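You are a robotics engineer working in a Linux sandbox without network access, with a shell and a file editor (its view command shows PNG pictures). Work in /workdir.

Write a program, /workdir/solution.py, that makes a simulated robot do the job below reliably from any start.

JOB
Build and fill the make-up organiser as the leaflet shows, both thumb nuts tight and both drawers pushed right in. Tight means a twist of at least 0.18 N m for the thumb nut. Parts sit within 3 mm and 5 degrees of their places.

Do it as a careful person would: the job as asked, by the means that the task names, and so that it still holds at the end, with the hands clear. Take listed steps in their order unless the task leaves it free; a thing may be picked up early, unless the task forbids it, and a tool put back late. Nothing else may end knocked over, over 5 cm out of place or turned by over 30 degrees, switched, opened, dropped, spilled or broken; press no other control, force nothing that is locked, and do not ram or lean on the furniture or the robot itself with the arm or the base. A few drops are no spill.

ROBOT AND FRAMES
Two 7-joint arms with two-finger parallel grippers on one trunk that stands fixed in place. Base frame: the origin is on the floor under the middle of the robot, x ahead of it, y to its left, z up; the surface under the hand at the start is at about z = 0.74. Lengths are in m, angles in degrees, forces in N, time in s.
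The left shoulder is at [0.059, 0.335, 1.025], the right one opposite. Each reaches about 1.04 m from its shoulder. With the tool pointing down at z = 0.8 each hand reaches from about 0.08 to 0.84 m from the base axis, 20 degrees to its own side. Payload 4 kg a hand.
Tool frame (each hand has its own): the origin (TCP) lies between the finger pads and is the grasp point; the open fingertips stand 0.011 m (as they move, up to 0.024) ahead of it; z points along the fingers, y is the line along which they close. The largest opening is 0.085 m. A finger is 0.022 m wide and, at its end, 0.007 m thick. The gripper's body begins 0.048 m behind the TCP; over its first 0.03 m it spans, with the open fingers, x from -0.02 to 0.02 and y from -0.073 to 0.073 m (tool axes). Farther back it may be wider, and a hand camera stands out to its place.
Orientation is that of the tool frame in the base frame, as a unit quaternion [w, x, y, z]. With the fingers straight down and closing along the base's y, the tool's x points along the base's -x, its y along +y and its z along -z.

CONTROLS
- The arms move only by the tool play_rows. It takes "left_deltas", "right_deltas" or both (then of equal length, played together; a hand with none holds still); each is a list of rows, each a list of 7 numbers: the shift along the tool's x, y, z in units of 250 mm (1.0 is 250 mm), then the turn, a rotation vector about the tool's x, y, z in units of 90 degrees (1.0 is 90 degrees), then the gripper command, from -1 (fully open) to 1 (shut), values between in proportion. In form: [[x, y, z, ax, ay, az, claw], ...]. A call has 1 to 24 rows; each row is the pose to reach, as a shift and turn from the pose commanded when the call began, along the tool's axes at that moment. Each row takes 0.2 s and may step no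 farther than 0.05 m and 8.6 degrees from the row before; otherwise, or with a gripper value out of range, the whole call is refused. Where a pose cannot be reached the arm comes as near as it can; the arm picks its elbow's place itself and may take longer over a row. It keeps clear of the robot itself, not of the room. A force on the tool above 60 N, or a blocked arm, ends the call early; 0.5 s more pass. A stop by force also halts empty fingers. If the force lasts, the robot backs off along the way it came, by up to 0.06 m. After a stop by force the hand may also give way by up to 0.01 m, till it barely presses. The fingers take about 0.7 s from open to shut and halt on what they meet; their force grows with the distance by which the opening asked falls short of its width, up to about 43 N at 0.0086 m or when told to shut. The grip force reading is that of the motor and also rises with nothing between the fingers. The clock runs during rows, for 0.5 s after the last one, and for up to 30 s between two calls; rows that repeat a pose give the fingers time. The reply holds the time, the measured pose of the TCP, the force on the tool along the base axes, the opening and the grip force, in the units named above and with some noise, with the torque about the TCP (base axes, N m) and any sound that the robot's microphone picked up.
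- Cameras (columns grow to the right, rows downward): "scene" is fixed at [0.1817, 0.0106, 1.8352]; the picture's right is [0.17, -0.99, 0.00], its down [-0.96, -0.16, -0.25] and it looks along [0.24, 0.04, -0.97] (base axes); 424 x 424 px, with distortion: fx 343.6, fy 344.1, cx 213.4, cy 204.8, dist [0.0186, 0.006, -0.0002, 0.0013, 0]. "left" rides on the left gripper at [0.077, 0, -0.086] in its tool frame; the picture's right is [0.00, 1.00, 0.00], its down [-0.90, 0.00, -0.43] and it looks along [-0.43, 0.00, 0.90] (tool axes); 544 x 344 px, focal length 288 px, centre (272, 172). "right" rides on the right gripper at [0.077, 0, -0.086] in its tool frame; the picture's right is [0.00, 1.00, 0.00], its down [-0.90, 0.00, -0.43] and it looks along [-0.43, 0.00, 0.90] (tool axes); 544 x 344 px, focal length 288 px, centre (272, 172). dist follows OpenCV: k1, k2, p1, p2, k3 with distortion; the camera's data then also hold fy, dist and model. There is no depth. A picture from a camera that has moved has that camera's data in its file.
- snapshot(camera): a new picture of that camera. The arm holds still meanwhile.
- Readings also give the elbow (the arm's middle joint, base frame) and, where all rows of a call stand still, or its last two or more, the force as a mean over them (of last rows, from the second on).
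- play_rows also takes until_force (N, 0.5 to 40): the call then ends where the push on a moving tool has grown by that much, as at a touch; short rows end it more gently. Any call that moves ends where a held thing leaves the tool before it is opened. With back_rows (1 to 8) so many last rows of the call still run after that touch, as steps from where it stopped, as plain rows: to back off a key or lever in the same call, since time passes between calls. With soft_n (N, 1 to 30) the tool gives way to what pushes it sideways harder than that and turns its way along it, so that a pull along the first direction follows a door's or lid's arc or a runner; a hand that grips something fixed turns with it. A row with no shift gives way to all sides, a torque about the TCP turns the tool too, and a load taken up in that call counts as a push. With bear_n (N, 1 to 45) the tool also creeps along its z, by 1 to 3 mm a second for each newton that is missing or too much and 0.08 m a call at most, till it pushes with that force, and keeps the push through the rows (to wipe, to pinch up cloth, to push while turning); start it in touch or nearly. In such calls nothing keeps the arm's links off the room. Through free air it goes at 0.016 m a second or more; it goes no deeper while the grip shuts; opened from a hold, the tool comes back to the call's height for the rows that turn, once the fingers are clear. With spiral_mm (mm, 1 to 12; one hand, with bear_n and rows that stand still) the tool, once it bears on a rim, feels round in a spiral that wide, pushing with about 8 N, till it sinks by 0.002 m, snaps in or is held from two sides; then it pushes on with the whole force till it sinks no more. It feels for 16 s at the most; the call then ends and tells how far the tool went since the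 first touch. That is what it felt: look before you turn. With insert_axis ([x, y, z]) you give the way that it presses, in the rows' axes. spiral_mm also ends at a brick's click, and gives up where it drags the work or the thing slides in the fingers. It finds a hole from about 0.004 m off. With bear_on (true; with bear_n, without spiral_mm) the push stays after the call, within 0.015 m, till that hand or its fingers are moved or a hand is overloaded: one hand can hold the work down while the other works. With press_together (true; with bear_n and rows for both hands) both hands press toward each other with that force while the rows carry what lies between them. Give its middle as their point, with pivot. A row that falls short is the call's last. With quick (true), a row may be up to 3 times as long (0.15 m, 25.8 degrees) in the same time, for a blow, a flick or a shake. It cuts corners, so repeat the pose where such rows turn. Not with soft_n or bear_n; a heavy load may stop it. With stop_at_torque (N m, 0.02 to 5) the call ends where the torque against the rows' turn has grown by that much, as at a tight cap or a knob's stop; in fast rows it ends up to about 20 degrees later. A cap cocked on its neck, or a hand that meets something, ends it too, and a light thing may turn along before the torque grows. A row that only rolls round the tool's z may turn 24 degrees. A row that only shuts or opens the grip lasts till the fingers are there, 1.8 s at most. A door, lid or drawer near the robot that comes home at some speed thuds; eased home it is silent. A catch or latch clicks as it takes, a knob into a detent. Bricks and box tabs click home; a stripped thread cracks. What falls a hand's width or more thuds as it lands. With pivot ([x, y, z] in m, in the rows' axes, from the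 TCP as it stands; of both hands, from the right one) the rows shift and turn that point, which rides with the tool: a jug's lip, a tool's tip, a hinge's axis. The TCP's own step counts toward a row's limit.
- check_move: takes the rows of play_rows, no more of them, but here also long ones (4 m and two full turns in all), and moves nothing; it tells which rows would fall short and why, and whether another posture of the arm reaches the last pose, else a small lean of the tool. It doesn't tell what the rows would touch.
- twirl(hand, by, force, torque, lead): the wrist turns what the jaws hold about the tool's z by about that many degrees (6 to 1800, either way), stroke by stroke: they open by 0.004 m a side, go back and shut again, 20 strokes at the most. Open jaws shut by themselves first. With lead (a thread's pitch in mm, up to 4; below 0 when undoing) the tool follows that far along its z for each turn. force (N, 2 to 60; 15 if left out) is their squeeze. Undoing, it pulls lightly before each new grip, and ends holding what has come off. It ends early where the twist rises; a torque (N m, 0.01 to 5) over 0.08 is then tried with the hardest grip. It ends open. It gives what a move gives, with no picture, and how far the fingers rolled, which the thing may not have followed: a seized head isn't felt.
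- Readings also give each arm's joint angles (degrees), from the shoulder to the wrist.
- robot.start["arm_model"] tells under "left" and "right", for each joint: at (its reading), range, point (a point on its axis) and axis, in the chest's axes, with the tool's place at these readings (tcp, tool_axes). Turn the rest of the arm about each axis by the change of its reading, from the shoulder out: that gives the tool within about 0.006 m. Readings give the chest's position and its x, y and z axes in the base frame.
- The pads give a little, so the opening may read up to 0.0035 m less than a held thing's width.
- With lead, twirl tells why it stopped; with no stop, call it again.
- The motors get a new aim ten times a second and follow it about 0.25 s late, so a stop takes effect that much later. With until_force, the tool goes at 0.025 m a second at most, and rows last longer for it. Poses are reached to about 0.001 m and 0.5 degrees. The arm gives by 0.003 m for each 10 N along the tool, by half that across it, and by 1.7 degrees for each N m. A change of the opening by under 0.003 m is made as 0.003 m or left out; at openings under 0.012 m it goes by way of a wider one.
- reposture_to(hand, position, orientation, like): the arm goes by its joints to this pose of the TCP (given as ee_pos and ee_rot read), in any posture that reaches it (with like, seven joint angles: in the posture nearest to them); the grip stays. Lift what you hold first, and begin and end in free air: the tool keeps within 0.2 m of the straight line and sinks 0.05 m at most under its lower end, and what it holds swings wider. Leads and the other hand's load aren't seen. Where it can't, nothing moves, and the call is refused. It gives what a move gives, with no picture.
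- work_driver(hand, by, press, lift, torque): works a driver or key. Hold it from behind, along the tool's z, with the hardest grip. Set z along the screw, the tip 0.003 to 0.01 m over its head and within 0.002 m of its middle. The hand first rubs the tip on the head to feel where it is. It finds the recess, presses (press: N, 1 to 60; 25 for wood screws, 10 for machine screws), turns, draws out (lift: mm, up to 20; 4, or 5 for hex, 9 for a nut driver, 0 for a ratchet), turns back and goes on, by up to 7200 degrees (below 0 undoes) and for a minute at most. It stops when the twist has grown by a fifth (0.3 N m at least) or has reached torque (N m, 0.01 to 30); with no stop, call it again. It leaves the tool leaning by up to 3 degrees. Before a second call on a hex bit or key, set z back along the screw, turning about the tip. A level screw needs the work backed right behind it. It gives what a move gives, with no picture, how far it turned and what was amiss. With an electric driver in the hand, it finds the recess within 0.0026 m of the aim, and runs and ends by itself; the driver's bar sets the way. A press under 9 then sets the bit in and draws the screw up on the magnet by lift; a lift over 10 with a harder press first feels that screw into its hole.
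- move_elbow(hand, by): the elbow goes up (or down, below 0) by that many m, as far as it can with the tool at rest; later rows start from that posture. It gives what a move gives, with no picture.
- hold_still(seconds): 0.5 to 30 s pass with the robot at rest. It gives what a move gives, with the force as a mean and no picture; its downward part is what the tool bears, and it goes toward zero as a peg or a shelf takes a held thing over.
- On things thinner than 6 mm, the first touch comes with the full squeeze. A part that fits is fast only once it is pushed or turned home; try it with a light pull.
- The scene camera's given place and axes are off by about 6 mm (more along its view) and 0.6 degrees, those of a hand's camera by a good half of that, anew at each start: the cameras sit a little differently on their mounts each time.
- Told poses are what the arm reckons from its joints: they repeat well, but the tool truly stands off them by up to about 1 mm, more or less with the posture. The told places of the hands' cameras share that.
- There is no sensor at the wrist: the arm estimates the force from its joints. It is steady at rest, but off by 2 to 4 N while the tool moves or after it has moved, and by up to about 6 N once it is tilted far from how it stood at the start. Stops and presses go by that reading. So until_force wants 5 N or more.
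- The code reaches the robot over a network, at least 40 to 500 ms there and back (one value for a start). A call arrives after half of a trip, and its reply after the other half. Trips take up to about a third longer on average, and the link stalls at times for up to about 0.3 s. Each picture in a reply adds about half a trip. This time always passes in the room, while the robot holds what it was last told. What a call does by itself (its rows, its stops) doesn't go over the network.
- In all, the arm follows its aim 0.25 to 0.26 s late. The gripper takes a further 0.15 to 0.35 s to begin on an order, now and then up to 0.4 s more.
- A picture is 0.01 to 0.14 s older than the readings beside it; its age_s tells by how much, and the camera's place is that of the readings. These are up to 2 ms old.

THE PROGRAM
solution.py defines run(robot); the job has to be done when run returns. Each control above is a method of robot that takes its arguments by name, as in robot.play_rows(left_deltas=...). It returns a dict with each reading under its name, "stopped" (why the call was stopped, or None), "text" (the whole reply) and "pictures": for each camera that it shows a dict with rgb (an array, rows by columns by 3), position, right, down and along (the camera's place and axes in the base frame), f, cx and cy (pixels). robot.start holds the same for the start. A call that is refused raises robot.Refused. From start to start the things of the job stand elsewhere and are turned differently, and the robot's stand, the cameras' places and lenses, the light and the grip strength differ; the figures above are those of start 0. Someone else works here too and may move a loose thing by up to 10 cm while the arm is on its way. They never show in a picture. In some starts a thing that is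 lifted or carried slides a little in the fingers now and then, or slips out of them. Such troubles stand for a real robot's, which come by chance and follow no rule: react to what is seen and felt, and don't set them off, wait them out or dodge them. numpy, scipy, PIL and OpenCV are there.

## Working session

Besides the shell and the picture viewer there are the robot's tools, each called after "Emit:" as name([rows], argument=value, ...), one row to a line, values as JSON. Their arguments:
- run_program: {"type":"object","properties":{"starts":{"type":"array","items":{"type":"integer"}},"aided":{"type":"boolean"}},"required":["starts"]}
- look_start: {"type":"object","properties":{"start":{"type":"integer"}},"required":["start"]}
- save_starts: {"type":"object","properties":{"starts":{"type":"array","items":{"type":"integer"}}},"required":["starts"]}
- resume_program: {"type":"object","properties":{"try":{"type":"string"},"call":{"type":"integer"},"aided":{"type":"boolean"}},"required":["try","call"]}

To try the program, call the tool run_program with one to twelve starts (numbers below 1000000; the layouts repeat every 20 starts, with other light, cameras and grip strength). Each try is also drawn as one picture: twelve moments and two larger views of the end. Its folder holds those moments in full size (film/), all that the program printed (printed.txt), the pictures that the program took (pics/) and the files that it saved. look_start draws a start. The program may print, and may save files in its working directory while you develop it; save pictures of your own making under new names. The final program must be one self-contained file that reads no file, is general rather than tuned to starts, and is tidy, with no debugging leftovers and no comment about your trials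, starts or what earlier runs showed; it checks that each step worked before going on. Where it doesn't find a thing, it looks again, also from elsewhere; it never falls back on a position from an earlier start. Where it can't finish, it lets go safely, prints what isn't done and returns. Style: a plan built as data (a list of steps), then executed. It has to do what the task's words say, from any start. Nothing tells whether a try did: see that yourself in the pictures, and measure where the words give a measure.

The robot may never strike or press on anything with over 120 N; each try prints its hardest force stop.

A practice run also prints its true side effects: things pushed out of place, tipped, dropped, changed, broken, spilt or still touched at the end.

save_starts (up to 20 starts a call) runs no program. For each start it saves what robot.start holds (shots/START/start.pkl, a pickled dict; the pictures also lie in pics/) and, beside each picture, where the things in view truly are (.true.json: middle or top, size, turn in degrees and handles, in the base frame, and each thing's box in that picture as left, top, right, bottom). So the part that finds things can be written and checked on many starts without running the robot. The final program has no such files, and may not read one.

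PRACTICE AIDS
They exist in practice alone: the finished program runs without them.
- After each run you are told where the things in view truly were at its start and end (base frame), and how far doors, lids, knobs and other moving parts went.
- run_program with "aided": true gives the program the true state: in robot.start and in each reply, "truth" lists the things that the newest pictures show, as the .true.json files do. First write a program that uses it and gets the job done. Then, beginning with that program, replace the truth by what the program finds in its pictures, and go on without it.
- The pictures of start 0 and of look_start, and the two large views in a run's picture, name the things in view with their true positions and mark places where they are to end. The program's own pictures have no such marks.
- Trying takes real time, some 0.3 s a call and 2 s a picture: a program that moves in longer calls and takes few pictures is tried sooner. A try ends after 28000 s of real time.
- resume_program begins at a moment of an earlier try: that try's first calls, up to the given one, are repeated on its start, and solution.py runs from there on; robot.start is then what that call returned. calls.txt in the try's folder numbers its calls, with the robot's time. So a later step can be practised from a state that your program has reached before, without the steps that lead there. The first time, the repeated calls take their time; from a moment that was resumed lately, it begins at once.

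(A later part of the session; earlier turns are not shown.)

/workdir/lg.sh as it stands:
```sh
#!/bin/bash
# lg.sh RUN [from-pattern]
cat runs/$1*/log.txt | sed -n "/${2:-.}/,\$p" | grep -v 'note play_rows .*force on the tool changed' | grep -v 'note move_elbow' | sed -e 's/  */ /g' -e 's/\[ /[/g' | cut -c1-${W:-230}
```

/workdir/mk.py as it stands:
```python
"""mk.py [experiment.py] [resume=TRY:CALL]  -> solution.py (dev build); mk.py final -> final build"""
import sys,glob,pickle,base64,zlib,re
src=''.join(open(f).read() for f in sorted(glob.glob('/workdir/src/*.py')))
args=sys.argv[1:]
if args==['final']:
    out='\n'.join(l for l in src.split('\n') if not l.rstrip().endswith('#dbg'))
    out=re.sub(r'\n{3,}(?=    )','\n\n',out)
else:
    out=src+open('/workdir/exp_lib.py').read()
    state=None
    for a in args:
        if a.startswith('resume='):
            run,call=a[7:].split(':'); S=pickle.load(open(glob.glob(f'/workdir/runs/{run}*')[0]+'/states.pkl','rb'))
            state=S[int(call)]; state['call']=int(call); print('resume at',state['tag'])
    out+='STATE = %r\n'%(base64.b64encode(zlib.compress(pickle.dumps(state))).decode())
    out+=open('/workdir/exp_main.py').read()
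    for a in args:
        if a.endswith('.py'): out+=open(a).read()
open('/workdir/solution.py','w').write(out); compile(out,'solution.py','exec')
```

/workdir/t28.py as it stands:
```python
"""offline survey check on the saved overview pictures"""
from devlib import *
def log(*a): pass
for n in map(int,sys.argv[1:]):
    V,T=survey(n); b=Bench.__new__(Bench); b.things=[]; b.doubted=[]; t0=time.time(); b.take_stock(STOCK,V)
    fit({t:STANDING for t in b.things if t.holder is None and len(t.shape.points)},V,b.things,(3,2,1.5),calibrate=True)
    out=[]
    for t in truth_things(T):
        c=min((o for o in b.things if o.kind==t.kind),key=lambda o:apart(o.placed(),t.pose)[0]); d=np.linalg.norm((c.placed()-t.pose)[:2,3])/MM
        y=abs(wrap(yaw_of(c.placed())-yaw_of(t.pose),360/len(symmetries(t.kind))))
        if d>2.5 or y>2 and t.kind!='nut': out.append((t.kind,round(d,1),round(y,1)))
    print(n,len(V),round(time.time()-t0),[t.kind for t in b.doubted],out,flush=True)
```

```bash
cd /workdir && (OMP_NUM_THREADS=1 python dry.py 0 5 12 16 > tmp/a.txt 2>&1 & OMP_NUM_THREADS=1 python dry.py 18 19 3 9 > tmp/b.txt 2>&1; wait); cat tmp/a.txt tmp/b.txt | cut -c1-200; (OMP_NUM_THREADS=1 python t28.py 0 2 4 6 8 10 12 14 16 18 > tmp/a.txt & OMP_NUM_THREADS=1 python t28.py 1 3 5 7 9 11 13 15 17 19 > tmp/b.txt; wait); cat tmp/a.txt tmp/b.txt | tr '\n' ';'; python mk.py
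```

```text
0 Lwa Lwa Lwa Lwa Lmi Ldi Lde Lnu Lnu Ldr Ldr Rcu Rcu Rli Rli Rli 21s/670s
5 Lwa Lwa Lwa Lwa Lmi Ldi Lde Lnu Rnu Ldr Ldr Rcu Rcu Lli Rli Lli 15s/692s
12 Lwa Lwa Lwa Lwa Lmi Ldi Lde Lnu Lnu Ldr Lcu (down) Ldr Lcu Rcu Lli Lli Lli 19s/728s
16 Lwa Lwa Lwa Lwa Rmi Rdi Lde Lnu Lnu Ldr Ldr Rcu Rcu Rli Rli Rli 16s/662s
18 Lwa Lwa Lwa Lwa Rmi Rdi Lde Rnu Rnu Ldr Ldr Rcu Lcu Rli Rli Rli 21s/689s
19 Lwa Lwa Lwa Lwa Lmi Ldi Lde Lnu Rnu Ldr Ldr Rcu Rcu Rli Lli Lli 17s/681s
3 Lwa Lwa Lwa Lwa Rmi Rdi Lde Rnu Rnu Ldr Ldr Rcu Rcu Rli Rli Rli 16s/656s
9 Lwa Lwa Lwa Lwa Rmi Rdi Lde (blind) Lnu Lnu Ldr Ldr Rcu Rcu Rli Rli Rli 18s/636s
0 8 24 [] [('divider', np.float64(2.8), np.float64(0.3)), ('lipstick', np.float64(1.2), np.float64(3.2))];2 8 23 [] [('wall', np.float64(2.8), np.float64(0.1)), ('wall', np.float64(2.8), np.float64(0.1)), ('lipstick', np.float64(1.4), np.float64(2.7))];4 8 21 [] [('base', np.float64(3.2), np.float64(0.0)), ('wall', np.float64(2.9), np.float64(0.1)), ('wall', np.float64(3.0), np.float64(0.1)), ('wall', np.float64(3.2), np.float64(0.1)), ('wall', np.float64(3.1), np.float64(0.1)), ('divider', np.float64(2.9), np.float64(0.1)), ('mirror', np.float64(3.1), np.float64(0.1)), ('deck', np.float64(3.6), np.float64(0.2)), ('drawer', np.float64(3.5), np.float64(0.4)), ('cup', np.float64(3.0), np.float64(0.4)), ('drawer', np.float64(4.1), np.float64(0.0)), ('cup', np.float64(3.8), np.float64(0.3)), ('lipstick', np.float64(3.4), np.float64(0.6)), ('lipstick', np.float64(3.4), np.float64(1.5)), ('lipstick', np.float64(4.2), np.float64(0.3)), ('nut', np.float64(3.2), np.float64(6.9))];6 8 23 [] [('drawer', np.float64(4.0), np.float64(1.8))];8 8 24 [] [('base', np.float64(4.2), np.float64(0.1)), ('wall', np.float64(2.6), np.float64(0.3)), ('wall', np.float64(2.6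), np.float64(0.3)), ('wall', np.float64(2.7), np.float64(0.3)), ('wall', np.float64(2.8), np.float64(0.3)), ('divider', np.float64(3.2), np.float64(0.2)), ('mirror', np.float64(3.2), np.float64(0.2)), ('deck', np.float64(4.2), np.float64(0.1)), ('drawer', np.float64(3.4), np.float64(0.2)), ('cup', np.float64(2.6), np.float64(1.4)), ('drawer', np.float64(4.1), np.float64(0.2)), ('cup', np.float64(3.1), np.float64(0.0)), ('lipstick', np.float64(3.5), np.float64(0.8)), ('lipstick', np.float64(3.4), np.float64(0.1)), ('lipstick', np.float64(2.9), np.float64(3.4))];10 8 21 [] [('base', np.float64(2.7), np.float64(0.1)), ('wall', np.float64(2.9), np.float64(0.1)), ('wall', np.float64(2.8), np.float64(0.1)), ('wall', np.float64(2.8), np.float64(0.1)), ('wall', np.float64(2.7), np.float64(0.1)), ('divider', np.float64(3.5), np.float64(0.3)), ('mirror', np.float64(3.3), np.float64(0.3)), ('drawer', np.float64(2.8), np.float64(0.5)), ('cup', np.float64(2.6), np.float64(0.4)), ('cup', np.float64(3.1), np.float64(0.4)), ('lipstick', np.float64(3.6), np.float64(0.4)), ('lipstick', np.float64(2.9), np.float64(0.5)), ('lipstick', np.float64(2.9), np.float64(2.0)), ('nut', np.float64(2.6), np.float64(4.8))];12 8 22 [] [('base', np.float64(3.7), np.float64(0.2)), ('wall', np.float64(2.6), np.float64(0.3)), ('wall', np.float64(2.7), np.float64(0.3)), ('wall', np.float64(2.9), np.float64(0.3)), ('wall', np.float64(3.0), np.float64(0.3)), ('divider', np.float64(3.5), np.float64(0.3)), ('mirror', np.float64(3.8), np.float64(0.3)), ('deck', np.float64(4.3), np.float64(0.2)), ('drawer', np.float64(4.1), np.float64(1.1)), ('cup', np.float64(3.3), np.float64(0.1)), ('drawer', np.float64(4.0), np.float64(0.6)), ('cup', np.float64(3.8), np.float64(0.4)), ('lipstick', np.float64(3.9), np.float64(0.3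)), ('lipstick', np.float64(3.5), np.float64(0.2)), ('lipstick', np.float64(3.1), np.float64(0.1)), ('nut', np.float64(4.0), np.float64(6.9))];14 8 21 [] [('base', np.float64(4.5), np.float64(0.2)), ('wall', np.float64(4.3), np.float64(0.3)), ('wall', np.float64(4.9), np.float64(0.3)), ('wall', np.float64(4.8), np.float64(0.3)), ('wall', np.float64(4.5), np.float64(0.3)), ('divider', np.float64(3.9), np.float64(0.1)), ('mirror', np.float64(4.0), np.float64(0.1)), ('deck', np.float64(4.5), np.float64(0.3)), ('drawer', np.float64(4.7), np.float64(0.2)), ('cup', np.float64(5.1), np.float64(0.2)), ('drawer', np.float64(5.5), np.float64(0.1)), ('cup', np.float64(4.5), np.float64(0.3)), ('lipstick', np.float64(4.6), np.float64(0.0)), ('lipstick', np.float64(4.5), np.float64(0.0)), ('lipstick', np.float64(4.5), np.float64(2.1)), ('nut', np.float64(4.6), np.float64(6.3))];16 8 21 [] [('base', np.float64(3.5), np.float64(0.1)), ('deck', np.float64(3.4), np.float64(0.2)), ('drawer', np.float64(3.7), np.float64(1.0)), ('cup', np.float64(3.6), np.float64(0.0)), ('drawer', np.float64(3.4), np.float64(0.2)), ('cup', np.float64(3.4), np.float64(0.9)), ('lipstick', np.float64(3.8), np.float64(0.4)), ('lipstick', np.float64(3.9), np.float64(0.2)), ('lipstick', np.float64(4.2), np.float64(0.0)), ('nut', np.float64(4.7), np.float64(4.6))];18 8 22 [] [('wall', np.float64(3.2), np.float64(0.3)), ('wall', np.float64(3.2), np.float64(0.3)), ('wall', np.float64(3.3), np.float64(0.3)), ('wall', np.float64(3.3), np.float64(0.3)), ('drawer', np.float64(2.6), np.float64(0.2))];1 8 22 [] [('wall', np.float64(2.8), np.float64(0.4)), ('wall', np.float64(2.8), np.float64(0.4)), ('wall', np.float64(2.9), np.float64(0.4)), ('wall', np.float64(2.9), np.float64(0.4))];3 8 22 [] [('wall', np.float64(2.6), np.float64(0.1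)), ('wall', np.float64(2.6), np.float64(0.1)), ('wall', np.float64(2.7), np.float64(0.1)), ('lipstick', np.float64(0.4), np.float64(2.3)), ('lipstick', np.float64(1.0), np.float64(2.6))];5 8 21 [] [];7 8 21 [] [('deck', np.float64(2.9), np.float64(0.3)), ('drawer', np.float64(2.8), np.float64(0.1))];9 8 24 [] [('base', np.float64(4.5), np.float64(0.3)), ('wall', np.float64(4.2), np.float64(0.4)), ('wall', np.float64(3.5), np.float64(0.4)), ('wall', np.float64(4.3), np.float64(0.4)), ('wall', np.float64(3.6), np.float64(0.4)), ('divider', np.float64(4.3), np.float64(0.0)), ('mirror', np.float64(4.1), np.float64(0.0)), ('deck', np.float64(4.5), np.float64(0.2)), ('drawer', np.float64(4.2), np.float64(0.3)), ('cup', np.float64(4.1), np.float64(0.2)), ('drawer', np.float64(4.5), np.float64(0.4)), ('cup', np.float64(3.4), np.float64(0.5)), ('lipstick', np.float64(4.3), np.float64(0.1)), ('lipstick', np.float64(4.3), np.float64(1.4)), ('lipstick', np.float64(4.0), np.float64(0.1)), ('nut', np.float64(4.0), np.float64(1.5)), ('nut', np.float64(4.0), np.float64(3.3))];11 8 20 [] [('base', np.float64(4.7), np.float64(0.3)), ('wall', np.float64(5.7), np.float64(0.0)), ('wall', np.float64(5.4), np.float64(0.0)), ('wall', np.float64(5.7), np.float64(0.0)), ('wall', np.float64(5.4), np.float64(0.0)), ('divider', np.float64(4.7), np.float64(0.3)), ('mirror', np.float64(4.0), np.float64(0.3)), ('deck', np.float64(4.0), np.float64(0.4)), ('drawer', np.float64(4.1), np.float64(0.4)), ('cup', np.float64(4.8), np.float64(1.0)), ('drawer', np.float64(4.4), np.float64(0.2)), ('cup', np.float64(4.1), np.float64(0.4)), ('lipstick', np.float64(4.4), np.float64(1.8)), ('lipstick', np.float64(5.1), np.float64(0.1)), ('lipstick', np.float64(4.3), np.float64(3.3)), ('nut', np.float64(4.3), np.float64(7.1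))];13 8 21 [] [('lipstick', np.float64(0.9), np.float64(2.1))];15 8 20 [] [('wall', np.float64(3.9), np.float64(0.1)), ('wall', np.float64(3.5), np.float64(0.1)), ('wall', np.float64(3.7), np.float64(0.1)), ('wall', np.float64(3.4), np.float64(0.1)), ('drawer', np.float64(3.0), np.float64(0.6)), ('cup', np.float64(2.9), np.float64(0.2)), ('drawer', np.float64(3.4), np.float64(0.0)), ('cup', np.float64(3.4), np.float64(0.2)), ('lipstick', np.float64(3.1), np.float64(3.2)), ('lipstick', np.float64(2.7), np.float64(1.0)), ('lipstick', np.float64(2.4), np.float64(3.2)), ('nut', np.float64(2.7), np.float64(7.1)), ('nut', np.float64(3.6), np.float64(4.5))];17 8 19 [] [('drawer', np.float64(4.9), np.float64(0.5)), ('lipstick', np.float64(2.1), np.float64(2.8)), ('lipstick', np.float64(1.7), np.float64(2.8)), ('lipstick', np.float64(1.5), np.float64(2.4))];19 8 21 [] [('base', np.float64(2.6), np.float64(0.2)), ('wall', np.float64(3.4), np.float64(0.1)), ('wall', np.float64(3.2), np.float64(0.1)), ('wall', np.float64(3.0), np.float64(0.1)), ('wall', np.float64(2.8), np.float64(0.1)), ('deck', np.float64(3.1), np.float64(0.1)), ('drawer', np.float64(2.7), np.float64(0.5)), ('cup', np.float64(2.7), np.float64(0.8)), ('drawer', np.float64(3.4), np.float64(0.4)), ('cup', np.float64(2.5), np.float64(0.2)), ('lipstick', np.float64(2.9), np.float64(0.4)), ('lipstick', np.float64(2.6), np.float64(1.0)), ('lipstick', np.float64(3.2), np.float64(1.9)), ('nut', np.float64(2.9), np.float64(4.0))];
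```

```bash
cd /workdir && ls && wc -l solution.py src/*.py
```

```text
__pycache__
dev_kin.py
devlib.py
dry.py
dump.py
ed.py
ev.sh
exp_lib.py
exp_main.py
lg.sh
mk.py
mkdrop.py
mont.py
mv.py
pics
rect.py
runs
shots
solution.py
src
start0
summ.py
t1.py
t10.py
t11.py
t12.py
t13.py
t14.py
t15.py
t16.py
t17.py
t18.py
t19.py
t2.py
t20.py
t21.py
t22.py
t23.py
t24.py
t25.py
t26.py
t27.py
t28.py
t29.py
t3.py
t30.py
t31.py
t32.py
t33.py
t34.py
t35.py
t36.py
t37.py
t38.py
t39.py
t4.py
t40.py
t5.py
t6.py
t7.py
t8.py
t9.py
tmp
vw.py
x1.py
x2.py
x3.py
x4.py
x5.py
x6.py
x7.py
  2529 solution.py
    94 src/a_geom.py
    62 src/b_arm.py
   291 src/c_shapes.py
   262 src/d_fit.py
   164 src/e_rig.py
   267 src/f_find.py
   122 src/g_grips.py
   310 src/h_plan.py
   408 src/j_job.py
   444 src/k_fitting.py
    41 src/z_main.py
  4994 total
```

Emit:
run_program(starts=[25,36,38,39,34,20,21,27])

```text
start 25: the program ran to its end; ended at 872 s after 430 calls; force stops 0; side effects: none; picture: runs/022_start25/film.png
truly, at the start (base frame, m): organiser base middle [0.649, 0.168, 0.777], turned -68.0 degrees; stepped wall panel middle [0.622, 0.585, 0.789], turned -87.0 degrees; stepped wall panel middle [0.624, 0.543, 0.789], turned -87.0 degrees; stepped wall panel middle [0.626, 0.501, 0.789], turned -87.0 degrees; stepped wall panel middle [0.629, 0.459, 0.789], turned -87.0 degrees; slotted divider middle [0.659, -0.059, 0.785], turned 176.0 degrees; mirror panel middle [0.656, -0.103, 0.837], turned 176.0 degrees; deck board middle [0.45, 0.185, 0.753], turned -95.0 degrees; small drawer middle [0.504, 0.459, 0.759], turned -87.0 degrees; brush cup middle [0.721, -0.321, 0.789], turned 37.0 degrees; small drawer middle [0.473, 0.571, 0.759], turned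 -92.0 degrees; brush cup middle [0.817, -0.223, 0.789], turned 118.0 degrees; lipstick middle [0.428, -0.182, 0.781], turned -90.0 degrees; lipstick middle [0.669, -0.187, 0.781], turned -104.0 degrees; lipstick middle [0.521, -0.201, 0.781], turned -64.0 degrees; thumb nut middle [0.587, -0.193, 0.746], turned 49.0 degrees
truly, at the end (base frame, m): organiser base middle [0.649, 0.168, 0.777], turned -68.0 degrees; stepped wall panel middle [0.603, 0.289, 0.79], turned -69.0 degrees; stepped wall panel middle [0.634, 0.209, 0.79], turned -68.0 degrees; stepped wall panel middle [0.666, 0.129, 0.79], turned -69.0 degrees; stepped wall panel middle [0.697, 0.048, 0.79], turned -69.0 degrees; slotted divider middle [0.659, -0.059, 0.785], turned 176.0 degrees; mirror panel middle [0.662, -0.107, 0.837], turned 176.0 degrees; deck board middle [0.45, 0.185, 0.753], turned -95.0 degrees; small drawer middle [0.504, 0.459, 0.759], turned -87.0 degrees; brush cup middle [0.721, -0.321, 0.789], turned 37.0 degrees; small drawer middle [0.473, 0.571, 0.759], turned -92.0 degrees; brush cup middle [0.817, -0.223, 0.789], turned 118.0 degrees; lipstick middle [0.428, -0.182, 0.781], turned -90.0 degrees; lipstick middle [0.669, -0.187, 0.781], turned -104.0 degrees; lipstick middle [0.521, -0.201, 0.781], turned -64.0 degrees; thumb nut middle [0.587, -0.193, 0.746], turned 49.0 degrees
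mirror panel Trouble('the fingers met something on their way to the mirror')

start 36: the program ran to its end; ended at 1401 s after 654 calls; force stops 0; side effects: none; picture: runs/022_start36/film.png
truly, at the start (base frame, m): organiser base middle [0.559, 0.081, 0.777], turned -95.0 degrees; stepped wall panel middle [0.658, 0.426, 0.789], turned -93.0 degrees; stepped wall panel middle [0.656, 0.384, 0.789], turned -93.0 degrees; stepped wall panel middle [0.654, 0.342, 0.789], turned -93.0 degrees; stepped wall panel middle [0.652, 0.3, 0.789], turned -93.0 degrees; slotted divider middle [0.504, -0.168, 0.785], turned -180.0 degrees; mirror panel middle [0.504, -0.212, 0.837], turned -180.0 degrees; deck board middle [0.413, 0.067, 0.753], turned -92.0 degrees; small drawer middle [0.391, 0.362, 0.759], turned 161.0 degrees; brush cup middle [0.71, -0.303, 0.789], turned 99.0 degrees; small drawer middle [0.457, 0.477, 0.759], turned -56.0 degrees; brush cup middle [0.391, -0.476, 0.789], turned 94.0 degrees; lipstick middle [0.542, -0.384, 0.781], turned -82.0 degrees; lipstick middle [0.51, -0.283, 0.781], turned -67.0 degrees; lipstick middle [0.559, -0.318, 0.781], turned -73.0 degrees; thumb nut middle [0.327, -0.215, 0.746], turned 175.0 degrees
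truly, at the end (base frame, m): organiser base middle [0.559, 0.081, 0.777], turned -95.0 degrees; stepped wall panel middle [0.571, 0.21, 0.79], turned -95.0 degrees; stepped wall panel middle [0.564, 0.124, 0.79], turned -95.0 degrees; stepped wall panel middle [0.556, 0.038, 0.79], turned -95.0 degrees; stepped wall panel middle [0.549, -0.048, 0.79], turned -95.0 degrees; slotted divider middle [0.567, 0.08, 0.793], turned 85.0 degrees; mirror panel middle [0.611, 0.076, 0.845], turned -95.0 degrees; deck board middle [0.528, 0.084, 0.799], turned -95.0 degrees; small drawer middle [0.521, -0.002, 0.775], turned -95.0 degrees; brush cup middle [0.582, -0.008, 0.805], turned 86.0 degrees; small drawer middle [0.536, 0.169, 0.775], turned -95.0 degrees; brush cup middle [0.596, 0.164, 0.805], turned 85.0 degrees; lipstick middle [0.53, 0.11, 0.789], turned -5.0 degrees; lipstick middle [0.528, 0.084, 0.789], turned -6.0 degrees; lipstick middle [0.526, 0.057, 0.789], turned -5.0 degrees; thumb nut middle [0.541, 0.235, 0.808], turned -160.0 degrees

start 38: the program ran to its end; ended at 1632 s after 770 calls; force stops 0; side effects: none; picture: runs/022_start38/film.png
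truly, at the start (base frame, m): organiser base middle [0.568, 0.033, 0.777], turned -93.0 degrees; stepped wall panel middle [0.666, 0.434, 0.789], turned -89.0 degrees; stepped wall panel middle [0.667, 0.392, 0.789], turned -89.0 degrees; stepped wall panel middle [0.668, 0.35, 0.789], turned -89.0 degrees; stepped wall panel middle [0.669, 0.308, 0.789], turned -89.0 degrees; slotted divider middle [0.513, -0.197, 0.785], turned 173.0 degrees; mirror panel middle [0.508, -0.24, 0.837], turned 173.0 degrees; deck board middle [0.442, 0.038, 0.753], turned -90.0 degrees; small drawer middle [0.504, 0.314, 0.759], turned -85.0 degrees; brush cup middle [0.601, -0.327, 0.789], turned -78.0 degrees; small drawer middle [0.432, 0.462, 0.759], turned 18.0 degrees; brush cup middle [0.691, 0.051, 0.789], turned 81.0 degrees; lipstick middle [0.381, -0.304, 0.781], turned -76.0 degrees; lipstick middle [0.545, -0.362, 0.781], turned -120.0 degrees; lipstick middle [0.555, -0.403, 0.781], turned -75.0 degrees; thumb nut middle [0.441, -0.317, 0.746], turned 70.0 degrees
truly, at the end (base frame, m): organiser base middle [0.568, 0.033, 0.777], turned -93.0 degrees; stepped wall panel middle [0.575, 0.162, 0.79], turned -93.0 degrees; stepped wall panel middle [0.571, 0.076, 0.79], turned -93.0 degrees; stepped wall panel middle [0.567, -0.01, 0.79], turned -93.0 degrees; stepped wall panel middle [0.563, -0.096, 0.79], turned -93.0 degrees; slotted divider middle [0.576, 0.033, 0.793], turned 87.0 degrees; mirror panel middle [0.62, 0.031, 0.845], turned -93.0 degrees; deck board middle [0.537, 0.035, 0.799], turned -93.0 degrees; small drawer middle [0.541, 0.12, 0.775], turned -93.0 degrees; brush cup middle [0.602, 0.118, 0.805], turned -93.0 degrees; small drawer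 middle [0.533, -0.052, 0.775], turned -93.0 degrees; brush cup middle [0.594, -0.053, 0.805], turned 88.0 degrees; lipstick middle [0.538, 0.062, 0.789], turned -2.0 degrees; lipstick middle [0.537, 0.035, 0.789], turned -93.0 degrees; lipstick middle [0.536, 0.008, 0.789], turned -3.0 degrees; thumb nut middle [0.544, 0.187, 0.808], turned 84.0 degrees

start 39: the program ran to its end; ended at 887 s after 437 calls; force stops 0; side effects: none; picture: runs/022_start39/film.png
truly, at the start (base frame, m): organiser base middle [0.614, 0.147, 0.777], turned -102.0 degrees; stepped wall panel middle [0.616, 0.503, 0.789], turned -69.0 degrees; stepped wall panel middle [0.631, 0.464, 0.789], turned -69.0 degrees; stepped wall panel middle [0.646, 0.425, 0.789], turned -69.0 degrees; stepped wall panel middle [0.661, 0.386, 0.789], turned -69.0 degrees; slotted divider middle [0.539, -0.109, 0.785], turned 177.0 degrees; mirror panel middle [0.537, -0.153, 0.837], turned 177.0 degrees; deck board middle [0.417, 0.101, 0.753], turned -94.0 degrees; small drawer middle [0.415, 0.358, 0.759], turned -9.0 degrees; brush cup middle [0.688, -0.263, 0.789], turned -118.0 degrees; small drawer middle [0.504, 0.503, 0.759], turned -88.0 degrees; brush cup middle [0.654, -0.361, 0.789], turned -139.0 degrees; lipstick middle [0.56, -0.274, 0.781], turned -66.0 degrees; lipstick middle [0.435, -0.218, 0.781], turned -61.0 degrees; lipstick middle [0.385, -0.215, 0.781], turned -104.0 degrees; thumb nut middle [0.362, -0.157, 0.746], turned 110.0 degrees
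truly, at the end (base frame, m): organiser base middle [0.613, 0.147, 0.777], turned -102.0 degrees; stepped wall panel middle [0.665, 0.349, 0.767], turned -94.0 degrees; stepped wall panel middle [0.61, 0.484, 0.789], turned -69.0 degrees; stepped wall panel middle [0.597, 0.107, 0.797], turned -107.0 degrees; stepped wall panel middle [0.566, 0.027, 0.797], turned -102.0 degrees; slotted divider middle [0.539, -0.109, 0.785], turned 177.0 degrees; mirror panel middle [0.533, -0.24, 0.765], turned 177.0 degrees; deck board middle [0.417, 0.101, 0.753], turned -94.0 degrees; small drawer middle [0.415, 0.358, 0.759], turned -9.0 degrees; brush cup middle [0.688, -0.263, 0.789], turned -118.0 degrees; small drawer middle [0.5, 0.511, 0.759], turned -89.0 degrees; brush cup middle [0.654, -0.361, 0.789], turned -139.0 degrees; lipstick middle [0.587, -0.314, 0.749], turned 28.0 degrees; lipstick middle [0.462, -0.275, 0.749], turned 19.0 degrees; lipstick middle [0.371, -0.255, 0.749], turned -109.0 degrees; thumb nut middle [0.362, -0.157, 0.746], turned 110.0 degrees
wall 1 Trouble('the right hand finds no way aside')

start 34: the program ran to its end; ended at 2184 s after 924 calls; force stops 0; side effects: none; picture: runs/022_start34/film.png
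truly, at the start (base frame, m): organiser base middle [0.582, 0.089, 0.777], turned -89.0 degrees; stepped wall panel middle [0.642, 0.489, 0.789], turned -106.0 degrees; stepped wall panel middle [0.63, 0.448, 0.789], turned -106.0 degrees; stepped wall panel middle [0.619, 0.408, 0.789], turned -106.0 degrees; stepped wall panel middle [0.607, 0.368, 0.789], turned -106.0 degrees; slotted divider middle [0.557, -0.14, 0.785], turned 176.0 degrees; mirror panel middle [0.554, -0.184, 0.837], turned 176.0 degrees; deck board middle [0.413, 0.083, 0.753], turned -87.0 degrees; small drawer middle [0.464, 0.391, 0.759], turned 22.0 degrees; brush cup middle [0.544, -0.349, 0.789], turned 72.0 degrees; small drawer middle [0.417, 0.523, 0.759], turned 46.0 degrees; brush cup middle [0.827, -0.123, 0.789], turned 19.0 degrees; lipstick middle [0.452, -0.261, 0.781], turned -113.0 degrees; lipstick middle [0.577, -0.254, 0.781], turned -118.0 degrees; lipstick middle [0.621, -0.354, 0.781], turned -83.0 degrees; thumb nut middle [0.623, -0.257, 0.746], turned 125.0 degrees
truly, at the end (base frame, m): organiser base middle [0.582, 0.089, 0.777], turned -89.0 degrees; stepped wall panel middle [0.581, 0.218, 0.79], turned -88.0 degrees; stepped wall panel middle [0.582, 0.132, 0.79], turned -88.0 degrees; stepped wall panel middle [0.584, 0.046, 0.79], turned -88.0 degrees; stepped wall panel middle [0.586, -0.04, 0.79], turned -88.0 degrees; slotted divider middle [0.59, 0.09, 0.793], turned 91.0 degrees; mirror panel middle [0.634, 0.091, 0.845], turned -89.0 degrees; deck board middle [0.551, 0.089, 0.799], turned -89.0 degrees; small drawer middle [0.549, 0.174, 0.775], turned -89.0 degrees; brush cup middle [0.61, 0.177, 0.805], turned 91.0 degrees; small drawer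 middle [0.553, 0.002, 0.775], turned -89.0 degrees; brush cup middle [0.614, 0.005, 0.805], turned 91.0 degrees; lipstick middle [0.55, 0.116, 0.789], turned -89.0 degrees; lipstick middle [0.551, 0.088, 0.789], turned -89.0 degrees; lipstick middle [0.551, 0.061, 0.789], turned 1.0 degrees; thumb nut middle [0.548, 0.241, 0.808], turned 54.0 degrees

start 20: the program ran to its end; ended at 1499 s after 687 calls; force stops 0; side effects: none; picture: runs/022_start20/film.png
truly, at the start (base frame, m): organiser base middle [0.516, 0.152, 0.777], turned -72.0 degrees; stepped wall panel middle [0.53, 0.519, 0.789], turned -92.0 degrees; stepped wall panel middle [0.528, 0.477, 0.789], turned -92.0 degrees; stepped wall panel middle [0.526, 0.435, 0.789], turned -92.0 degrees; stepped wall panel middle [0.525, 0.393, 0.789], turned -92.0 degrees; slotted divider middle [0.401, -0.083, 0.785], turned 174.0 degrees; mirror panel middle [0.397, -0.127, 0.837], turned 174.0 degrees; deck board middle [0.322, 0.13, 0.753], turned -89.0 degrees; small drawer middle [0.305, 0.366, 0.759], turned -179.0 degrees; brush cup middle [0.581, -0.343, 0.789], turned 154.0 degrees; small drawer middle [0.341, 0.492, 0.759], turned -13.0 degrees; brush cup middle [0.682, -0.169, 0.789], turned 88.0 degrees; lipstick middle [0.442, -0.344, 0.781], turned -57.0 degrees; lipstick middle [0.415, -0.219, 0.781], turned -77.0 degrees; lipstick middle [0.485, -0.287, 0.781], turned -112.0 degrees; thumb nut middle [0.292, -0.223, 0.746], turned -7.0 degrees
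truly, at the end (base frame, m): organiser base middle [0.515, 0.152, 0.777], turned -72.0 degrees; stepped wall panel middle [0.478, 0.276, 0.79], turned -72.0 degrees; stepped wall panel middle [0.504, 0.194, 0.79], turned -72.0 degrees; stepped wall panel middle [0.53, 0.112, 0.79], turned -73.0 degrees; stepped wall panel middle [0.556, 0.03, 0.79], turned -72.0 degrees; slotted divider middle [0.523, 0.155, 0.793], turned -72.0 degrees; mirror panel middle [0.565, 0.168, 0.845], turned -72.0 degrees; deck board middle [0.486, 0.143, 0.799], turned -72.0 degrees; brush cup middle [0.57, 0.08, 0.805], turned 108.0 degrees; brush cup middle [0.518, 0.244, 0.805], turned 107.0 degrees; lipstick middle [0.478, 0.169, 0.789], turned 18.0 degrees; lipstick middle [0.486, 0.143, 0.789], turned -72.0 degrees; lipstick middle [0.494, 0.118, 0.789], turned -72.0 degrees; thumb nut middle [0.44, 0.288, 0.808], turned 34.0 degrees; thumb nut middle [0.532, -0.002, 0.808], turned -5.0 degrees; panel rack middle [0.526, 0.456, 0.754], turned -92.0 degrees

start 21: the program ran to its end; ended at 1635 s after 698 calls; force stops 0; side effects: none; picture: runs/022_start21/film.png
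truly, at the start (base frame, m): organiser base middle [0.599, 0.084, 0.777], turned 105.0 degrees; stepped wall panel middle [0.648, 0.439, 0.789], turned -118.0 degrees; stepped wall panel middle [0.628, 0.402, 0.789], turned -118.0 degrees; stepped wall panel middle [0.608, 0.365, 0.789], turned -118.0 degrees; stepped wall panel middle [0.588, 0.328, 0.789], turned -118.0 degrees; slotted divider middle [0.516, -0.144, 0.785], turned 176.0 degrees; mirror panel middle [0.513, -0.188, 0.837], turned 176.0 degrees; deck board middle [0.395, 0.11, 0.753], turned -85.0 degrees; small drawer middle [0.453, 0.369, 0.759], turned -154.0 degrees; brush cup middle [0.437, -0.275, 0.789], turned -94.0 degrees; small drawer middle [0.412, 0.506, 0.759], turned -35.0 degrees; brush cup middle [0.639, -0.262, 0.789], turned -158.0 degrees; lipstick middle [0.582, -0.354, 0.781], turned -108.0 degrees; lipstick middle [0.549, -0.286, 0.781], turned -87.0 degrees; lipstick middle [0.448, -0.342, 0.781], turned -86.0 degrees; thumb nut middle [0.378, -0.237, 0.746], turned 46.0 degrees
truly, at the end (base frame, m): organiser base middle [0.599, 0.084, 0.777], turned 105.0 degrees; stepped wall panel middle [0.631, -0.041, 0.79], turned 106.0 degrees; stepped wall panel middle [0.609, 0.042, 0.79], turned 106.0 degrees; stepped wall panel middle [0.586, 0.125, 0.79], turned 105.0 degrees; stepped wall panel middle [0.563, 0.208, 0.79], turned 106.0 degrees; slotted divider middle [0.59, 0.081, 0.793], turned 105.0 degrees; mirror panel middle [0.548, 0.07, 0.845], turned 105.0 degrees; deck board middle [0.628, 0.092, 0.799], turned -75.0 degrees; small drawer middle [0.651, 0.01, 0.775], turned 105.0 degrees; brush cup middle [0.593, -0.008, 0.805], turned -75.0 degrees; small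 drawer middle [0.605, 0.175, 0.775], turned 105.0 degrees; brush cup middle [0.547, 0.158, 0.805], turned -75.0 degrees; lipstick middle [0.636, 0.066, 0.789], turned -75.0 degrees; lipstick middle [0.628, 0.092, 0.789], turned -75.0 degrees; lipstick middle [0.621, 0.119, 0.789], turned -75.0 degrees; thumb nut middle [0.669, -0.054, 0.808], turned 37.0 degrees

start 27: the program ran to its end; ended at 1495 s after 709 calls; force stops 0; side effects: none; picture: runs/022_start27/film.png
truly, at the start (base frame, m): organiser base middle [0.488, 0.0, 0.777], turned 93.0 degrees; stepped wall panel middle [0.525, 0.392, 0.789], turned -110.0 degrees; stepped wall panel middle [0.511, 0.353, 0.789], turned -110.0 degrees; stepped wall panel middle [0.497, 0.313, 0.789], turned -110.0 degrees; stepped wall panel middle [0.483, 0.274, 0.789], turned -110.0 degrees; slotted divider middle [0.415, -0.249, 0.785], turned 177.0 degrees; mirror panel middle [0.413, -0.293, 0.837], turned 177.0 degrees; deck board middle [0.32, -0.02, 0.753], turned -78.0 degrees; small drawer middle [0.343, 0.228, 0.759], turned 85.0 degrees; brush cup middle [0.382, -0.548, 0.789], turned 81.0 degrees; small drawer middle [0.321, 0.382, 0.759], turned 147.0 degrees; brush cup middle [0.495, -0.506, 0.789], turned 29.0 degrees; lipstick middle [0.271, -0.409, 0.781], turned -52.0 degrees; lipstick middle [0.477, -0.411, 0.781], turned -108.0 degrees; lipstick middle [0.404, -0.399, 0.781], turned -99.0 degrees; thumb nut middle [0.616, -0.334, 0.746], turned 163.0 degrees
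truly, at the end (base frame, m): organiser base middle [0.488, 0.0, 0.777], turned 93.0 degrees; stepped wall panel middle [0.493, -0.128, 0.79], turned 92.0 degrees; stepped wall panel middle [0.489, -0.043, 0.79], turned 92.0 degrees; stepped wall panel middle [0.485, 0.043, 0.79], turned 92.0 degrees; stepped wall panel middle [0.481, 0.129, 0.79], turned 92.0 degrees; slotted divider middle [0.479, 0.0, 0.793], turned 93.0 degrees; mirror panel middle [0.436, -0.001, 0.845], turned 93.0 degrees; deck board middle [0.519, 0.002, 0.799], turned -87.0 degrees; small drawer middle [0.515, 0.088, 0.775], turned 93.0 degrees; brush cup middle [0.454, 0.086, 0.805], turned 93.0 degrees; small drawer middle [0.522, -0.085, 0.775], turned 93.0 degrees; brush cup middle [0.462, -0.086, 0.805], turned 93.0 degrees; lipstick middle [0.52, -0.025, 0.789], turned 3.0 degrees; lipstick middle [0.519, 0.001, 0.789], turned -177.0 degrees; lipstick middle [0.517, 0.028, 0.789], turned -87.0 degrees; thumb nut middle [0.512, 0.154, 0.808], turned -164.0 degrees
```

```bash
cd /workdir && ./lg.sh 022_start25 | grep -v 'head pan' | tail -40 | cut -c1-220
```

```text
379| refind panel rack [658.78 -80.81 740. 0. -0. 176.55] moved [0.77 0.85 0.14 0.05 -0.01 -0.03]
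384| refit mirror 0.93 [-1.09 -0.79 -0.15 -0.2 -0.02 0.05]
387| doubt panel rack oak
387| !! trouble the fingers met something on their way to the mirror
387| == checkpoint trouble clock 769.6 real 448
389| short left [2.49 0.84 -3.46 0.39 0.04 -0.15] [-53.9, 0.6, -2.2, 99.2, -21.5, 65.1, 58.0]
400| below 0.96 [1.01 0.79 0.18 0.1 -0.02 -0.04]
400| located False 0.36 0.96 [658.97 -80.88 740. 0. 0.01 176.57]
400| refind panel rack [658.97 -80.88 740. 0. 0.01 176.57] moved [1. 0.75 0.12 0.05 0.01 -0.04]
405| refit mirror 0.99 [-1.16 -0.6 -0.19 0.08 0.05 -0.01]
408| doubt panel rack oak
408| !! trouble the fingers met something on their way to the mirror
408| == checkpoint trouble clock 817.7 real 467
420| below 0.97 [1.27 0.69 -0.02 -0.06 -0.02 0.01]
420| located False 0.37 0.97 [658.96 -80.72 740. 0. -0.01 176.62]
420| refind panel rack [658.96 -80.72 740. 0. -0.01 176.62] moved [1.26 0.73 0.14 0.02 -0. 0.01]
425| refit mirror 0.98 [-1.56 -1.02 -0.21 -0.29 -0. 0.08]
428| doubt panel rack oak
428| !! trouble the fingers met something on their way to the mirror
428| == checkpoint trouble clock 865.0 real 485
428| Traceback (most recent call last):
 File "solution.py", line 2519, in script
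 job.carry_out(PLAN)
 ~~~~~~~~~~~~~^^^^^^
 File "solution.py", line 2328, in carry_out
 self.work_on(step)
 ~~~~~~~~~~~~^^^^^^
 File "solution.py", line 2344, in work_on
 return self.fetch(step, berth)
 ~~~~~~~~~~^^^^^^^^^^^^^
 File "solution.py", line 2375, in fetch
 return self.pick(*choice)
 ~~~~~~~~~^^^^^^^^^
 File "solution.py", line 1894, in pick
 self.grasp(hand, thing, grip)
 ~~~~~~~~~~^^^^^^^^^^^^^^^^^^^
 File "solution.py", line 1876, in grasp
 raise Trouble(f"the fingers met something on their way to the {thing.kind}")
<run_path>.Trouble: the fingers met something on their way to the mirror
```

```bash
cd /workdir && ./lg.sh 022_start39 | grep -v 'head pan' | head -120 | cut -c1-200
```

```text
47| found base None [0.67 0.93]
47| found deck None [0.62 0.92]
47| found leaflet None [0.64 0.95]
47| found panel rack None [0.5 0.93]
47| found wall rack None [0.51 0.93]
47| found cup None [0.67 0.94]
47| found cup None [0.7 0.89]
47| found drawer None [0.61 0.84]
47| found drawer None [0.61 0.81]
47| found lipstick red [0.52 0.92]
47| found lipstick orange [0.51 0.95]
47| found nut None [0.67 1. ]
47| found nut None [0.63 1. ]
47| found lipstick black [0.47 0.93]
71| mounts [array([-0.5 , -0.89, 5.25, 0.03, -0.05, 0.32]), array([3.01, -1.15, -3.01, 0.17, -0.39, -0.35])]
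71| base pine [613.74 147.75 755.97 -0.01 -0.01 -101.76]
71| deck cherry [417.59 102.69 750.99 0. -0. 85.8 ]
71| deck rest None [417.52 102.77 740. 0. -0. 85.81]
71| leaflet white [777.28 163.36 740.03 -21.84 22.15 -88.83]
71| panel rack oak [538.42 -130.49 739.99 -0. 0. 176.84]
71| mirror pink [537.21 -152.46 748. -0. 0. 176.84]
71| divider pink [539.64 -108.53 747.99 -0. 0. 176.84]
71| wall rack oak [636.08 444.32 740. 0. -0. -69.14]
71| wall white [615.98 504.08 755. 0. -0. -69.14]
71| wall white [630.94 464.83 755. 0. -0. -69.14]
71| wall white [645.9 425.58 755. 0. -0. -69.14]
71| wall white [660.85 386.33 755. 0. -0. -69.14]
71| cup purple [688.56 -262.01 740.03 -0. -0. 61.45]
71| cup purple [653.66 -360.2 740.02 -0. -0. 40.7 ]
71| drawer green [513.11 504.9 740.01 -0. 0. -88.12]
71| drawer green [416.55 366.58 740.03 -0. 0. -9.73]
71| lipstick red [559.73 -272.73 739.99 -0.01 0. 113.91]
71| lipstick orange [434.64 -216.94 740. -0. -0. 30.37]
71| nut gold [420.93 -400.67 740. -0. 0. 145.28]
71| nut gold [362.12 -155.33 739.99 -0. 0. 102.36]
71| lipstick black [384.64 -213.13 739.99 0. 0. 166.34]
71| == checkpoint wall 1 clock 161.1 real 175
75| refit wall 0.89 [-0.31 -0.57 -0.07 0.06 -0.06 0.15]
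79| refit wall 0.9 [0.15 -0.14 0.38 0.02 -0.01 0.12]
80| grasp left wall err [-0.4 0.27 -0.51 0.06 -0. -0.26] gap 0.0049 5 [0. 28. 68.21 127.28 127.28 0. ]
83| measure wall 1 0.89 held [0.19 -0.33 -1.15 0. -0.22 -0.03] 0.0049
83| == checkpoint held wall 1 clock 178.4 real 182
89| base 1.0 [-0.34 0.31 -0.13 0.02 -0.03 -0.01]
89| measure wall 2 0.92 held [0.2 -0.32 -1.15 -0.12 -0.27 0.06] 0.0049
90| advance [0. 0. 13.] [0.28 -0.63 12.55 -0.22 0.05 -0.13] [1.4, -1.3, -1.6]
93| base 1.0 [0.06 -0.19 0.03 0. -0.01 -0.02]
93| measure wall 2 0.89 held [0.12 -0.3 -0.98 0. -0.21 0.02] 0.0049
94| advance [0. 0. -1.] [-0.45 0.08 0.59 -0.16 0.2 0.03] [0.0, -0.9, 1.6]
96| == checkpoint let go wall 1 clock 198.5 real 193
99| base 0.99 [0.01 0.16 -0. 0.01 -0. -0.01]
99| inspect wall 1 0.94 0 [0.11 0.14 0.03 -0.01 -0.2 -0.02]
99| == checkpoint wall 2 clock 199.6 real 194
102| refit wall 0.89 [0.11 -0.49 -0.36 0.01 -0.12 -0.11]
106| refit wall 0.85 [-0.05 0.45 0.04 0.04 0.2 0.12]
107| grasp left wall err [0.2 0.05 -0.29 0.22 -0.01 0.06] gap 0.0049 5 [0. 28. 68.21 127.28 127.28 0. ]
110| measure wall 1 0.92 held [0.46 -0.36 -1.15 0.06 -0.24 0.05] 0.0049
110| == checkpoint held wall 2 clock 212.9 real 200
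117| base 0.97 [0.03 0.14 0.09 -0.03 0.01 -0.03]
117| inspect wall 1 0.94 0 [-0.2 -0.03 0.1 -0.04 0.26 0.05]
120| base 0.97 [0.07 0. -0.02 -0.02 0.01 0. ]
120| measure wall 2 0.96 held [0.46 -0.36 -0.98 0.06 -0.25 0.16] 0.0049
121| advance [0. 0. 13.] [0.34 -0.05 12.83 0.14 -0.32 -0.08] [0.0, 0.1, -2.1]
124| base 0.98 [-0.19 -0.08 -0.15 -0.02 0.03 0. ]
124| measure wall 2 0.86 held [0.41 -0.33 -0.91 -0.01 -0.2 0.09] 0.0049
125| advance [0. 0. -1.] stopped [0.15 0.19 0.42 -0.14 -0.13 -0. ] [1.6, -0.5, -0.9]
127| == checkpoint let go wall 2 clock 239.5 real 213
130| base 0.96 [0.13 -0.01 0.35 0.01 -0.01 0.02]
130| inspect wall 2 0.93 0 [0.09 0.16 -0.08 -0.39 0.06 0.11]
130| == checkpoint wall 3 clock 240.7 real 215
133| refit wall 0.92 [-0.23 -0.37 -0.04 0.02 0. -0.07]
137| refit wall 0.91 [-0.13 0.17 0.1 0.04 0.07 0.01]
138| grasp left wall err [-0.57 -0.21 -0.35 0.13 -0.08 0.08] gap 0.0049 5 [0. 28. 68.21 127.28 127.28 0. ]
141| measure wall 1 0.91 held [0.02 -0.37 -0.98 0.03 -0.32 0.07] 0.0049
141| == checkpoint held wall 3 clock 253.9 real 220
147| base 0.91 [0.09 -0.27 -0.64 0.04 0.1 -0.06]
147| inspect wall 1 0.96 0 [-0.72 0.08 0.01 0.2 0.23 0.08]
147| inspect wall 2 0.88 0.83 [0.4 0.11 1.06 -0.32 0.39 0.27]
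150| base 0.92 [-0.04 0.09 -0.04 0.03 0.03 -0.01]
150| measure wall 2 0.95 held [-0.33 -0.4 0.09 0.05 -0.28 0.27] 0.0049
151| advance [0. 0. 13.] [0.25 0.29 12.5 -0.23 -0.08 0.12] [0.4, -0.9, -0.1]
154| base 0.95 [0.13 -0.03 0.18 0.09 0.02 -0.01]
154| measure wall 2 0.88 held [-0.26 -0.36 -0.02 0.04 -0.21 0.16] 0.0049
155| advance [0. 0. -1.] [-0.25 0.02 -0.02 -0.17 -0.13 0.15] [1.0, 0.9, 0.8]
157| == checkpoint let go wall 3 clock 280.1 real 236
160| base 0.95 [-0.14 -0.07 -0.12 -0.02 0.02 0.03]
160| inspect wall 3 0.92 0 [-0.02 -0.31 0.02 -0.13 -0.23 0.3 ]
160| == checkpoint wall 4 clock 281.2 real 237
163| refit wall 0.88 [0.2 0.2 -0.08 -0.04 0.06 0.09]
167| refit wall 0.92 [0.17 -0.25 0.18 0.03 -0.07 -0.02]
168| grasp left wall err [-0.29 -0.18 0.44 0.03 -0.23 -0.03] gap 0.0049 5 [0. 28. 68.21 127.28 127.28 0. ]
171| measure wall 1 0.94 held [0.2 -0.35 -0.27 0.06 -0.38 0.05] 0.0049
171| == checkpoint held wall 4 clock 295.0 real 243
177| base 0.94 [-0.18 0.02 0.01 -0.02 -0. 0.11]
177| inspect wall 2 0.95 0 [-0.22 0.01 -0.08 0.11 0.22 0.01]
177| inspect wall 3 0.91 0 [-0.03 -0.19 0.14 -0.17 0.1 0.08]
180| base 0.94 [0.05 0.01 -0.06 -0.02 -0.01 -0. ]
180| measure wall 2 0.97 held [-0.04 -0.35 0.84 0.18 -0.43 0.17] 0.0049
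181| advance [0. 0. 13.] [0.87 0.06 13.24 0.01 0.06 0.24] [2.1, -0.1, -1.0]
184| base 0.95 [0.13 0.28 0.32 0.02 0.05 -0.03]
184| measure wall 2 0.96 held [0.21 -0.38 1.55 0.16 -0.93 0.23] 0.0049
185| advance [0. 0. -1.] [-0.54 0.07 0.04 0.05 0.13 0.12] [1.8, -0.2, 1.4]
187| == checkpoint let go wall 4 clock 319.3 real 257
190| base 0.94 [-0.32 -0.27 -0.69 0.01 -0.08 0.08]
190| inspect wall 4 0.94 0 [-0.1 -0.09 0.05 -0.36 -0.07 0.3 ]
190| == checkpoint mirror panel clock 320.5 real 259
194| refit mirror 0.93 [0.8 -0.68 0.06 -0.03 -0.01 0.09]
198| refit mirror 1.0 [-1.25 0.36 -0.09 0.11 -0.01 -0.07]
199| grasp left mirror err [1.22 -0.4 0.69 -0.12 0.1 0.02] gap 0.0049 5 [26.6 0. 161.07 -0. -170. -0. ]
202| measure mirror 1 1.0 held [0.77 -0.34 0.27 0.01 0.27 0.09] 0.0049
202| == checkpoint held mirror panel clock 337.9 real 267
207| base 0.94 [0.62 0.14 0.78 -0.02 -0.05 0.03]
207| inspect wall 1 0.84 0.95 [0.18 -0.35 4.19 -2.7 -1.11 1.21]
207| inspect wall 2 0.87 0.88 [-0.39 0.65 0. 0.66 0.29 0.23]
207| inspect wall 3 0.89 0 [0.08 0.5 -0.1 0.17 -0.09 0.22]
207| inspect wall 4 0.95 0 [0.21 -0.28 -0.01 0.14 -0.08 0.22]
210| base 0.93 [-0.04 0.06 0.28 -0.01 -0.02 -0.02]
210| measure mirror 2 0.9 held [-0.36 -0.43 2.42 0.06 -2.47 0.11] 0.0049
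211| advance [0. 0. 80.] [0.57 0.75 79.51 0.25 -0.04 -0.18] [1.3, -0.4, -1.2]
214| base 0.94 [-0.18 -0.17 -0. 0. -0.03 -0.05]
214| measure mirror 2 0.89 held [-0.67 -0.37 2.28 0.06 -2.28 0.12] 0.0049
```

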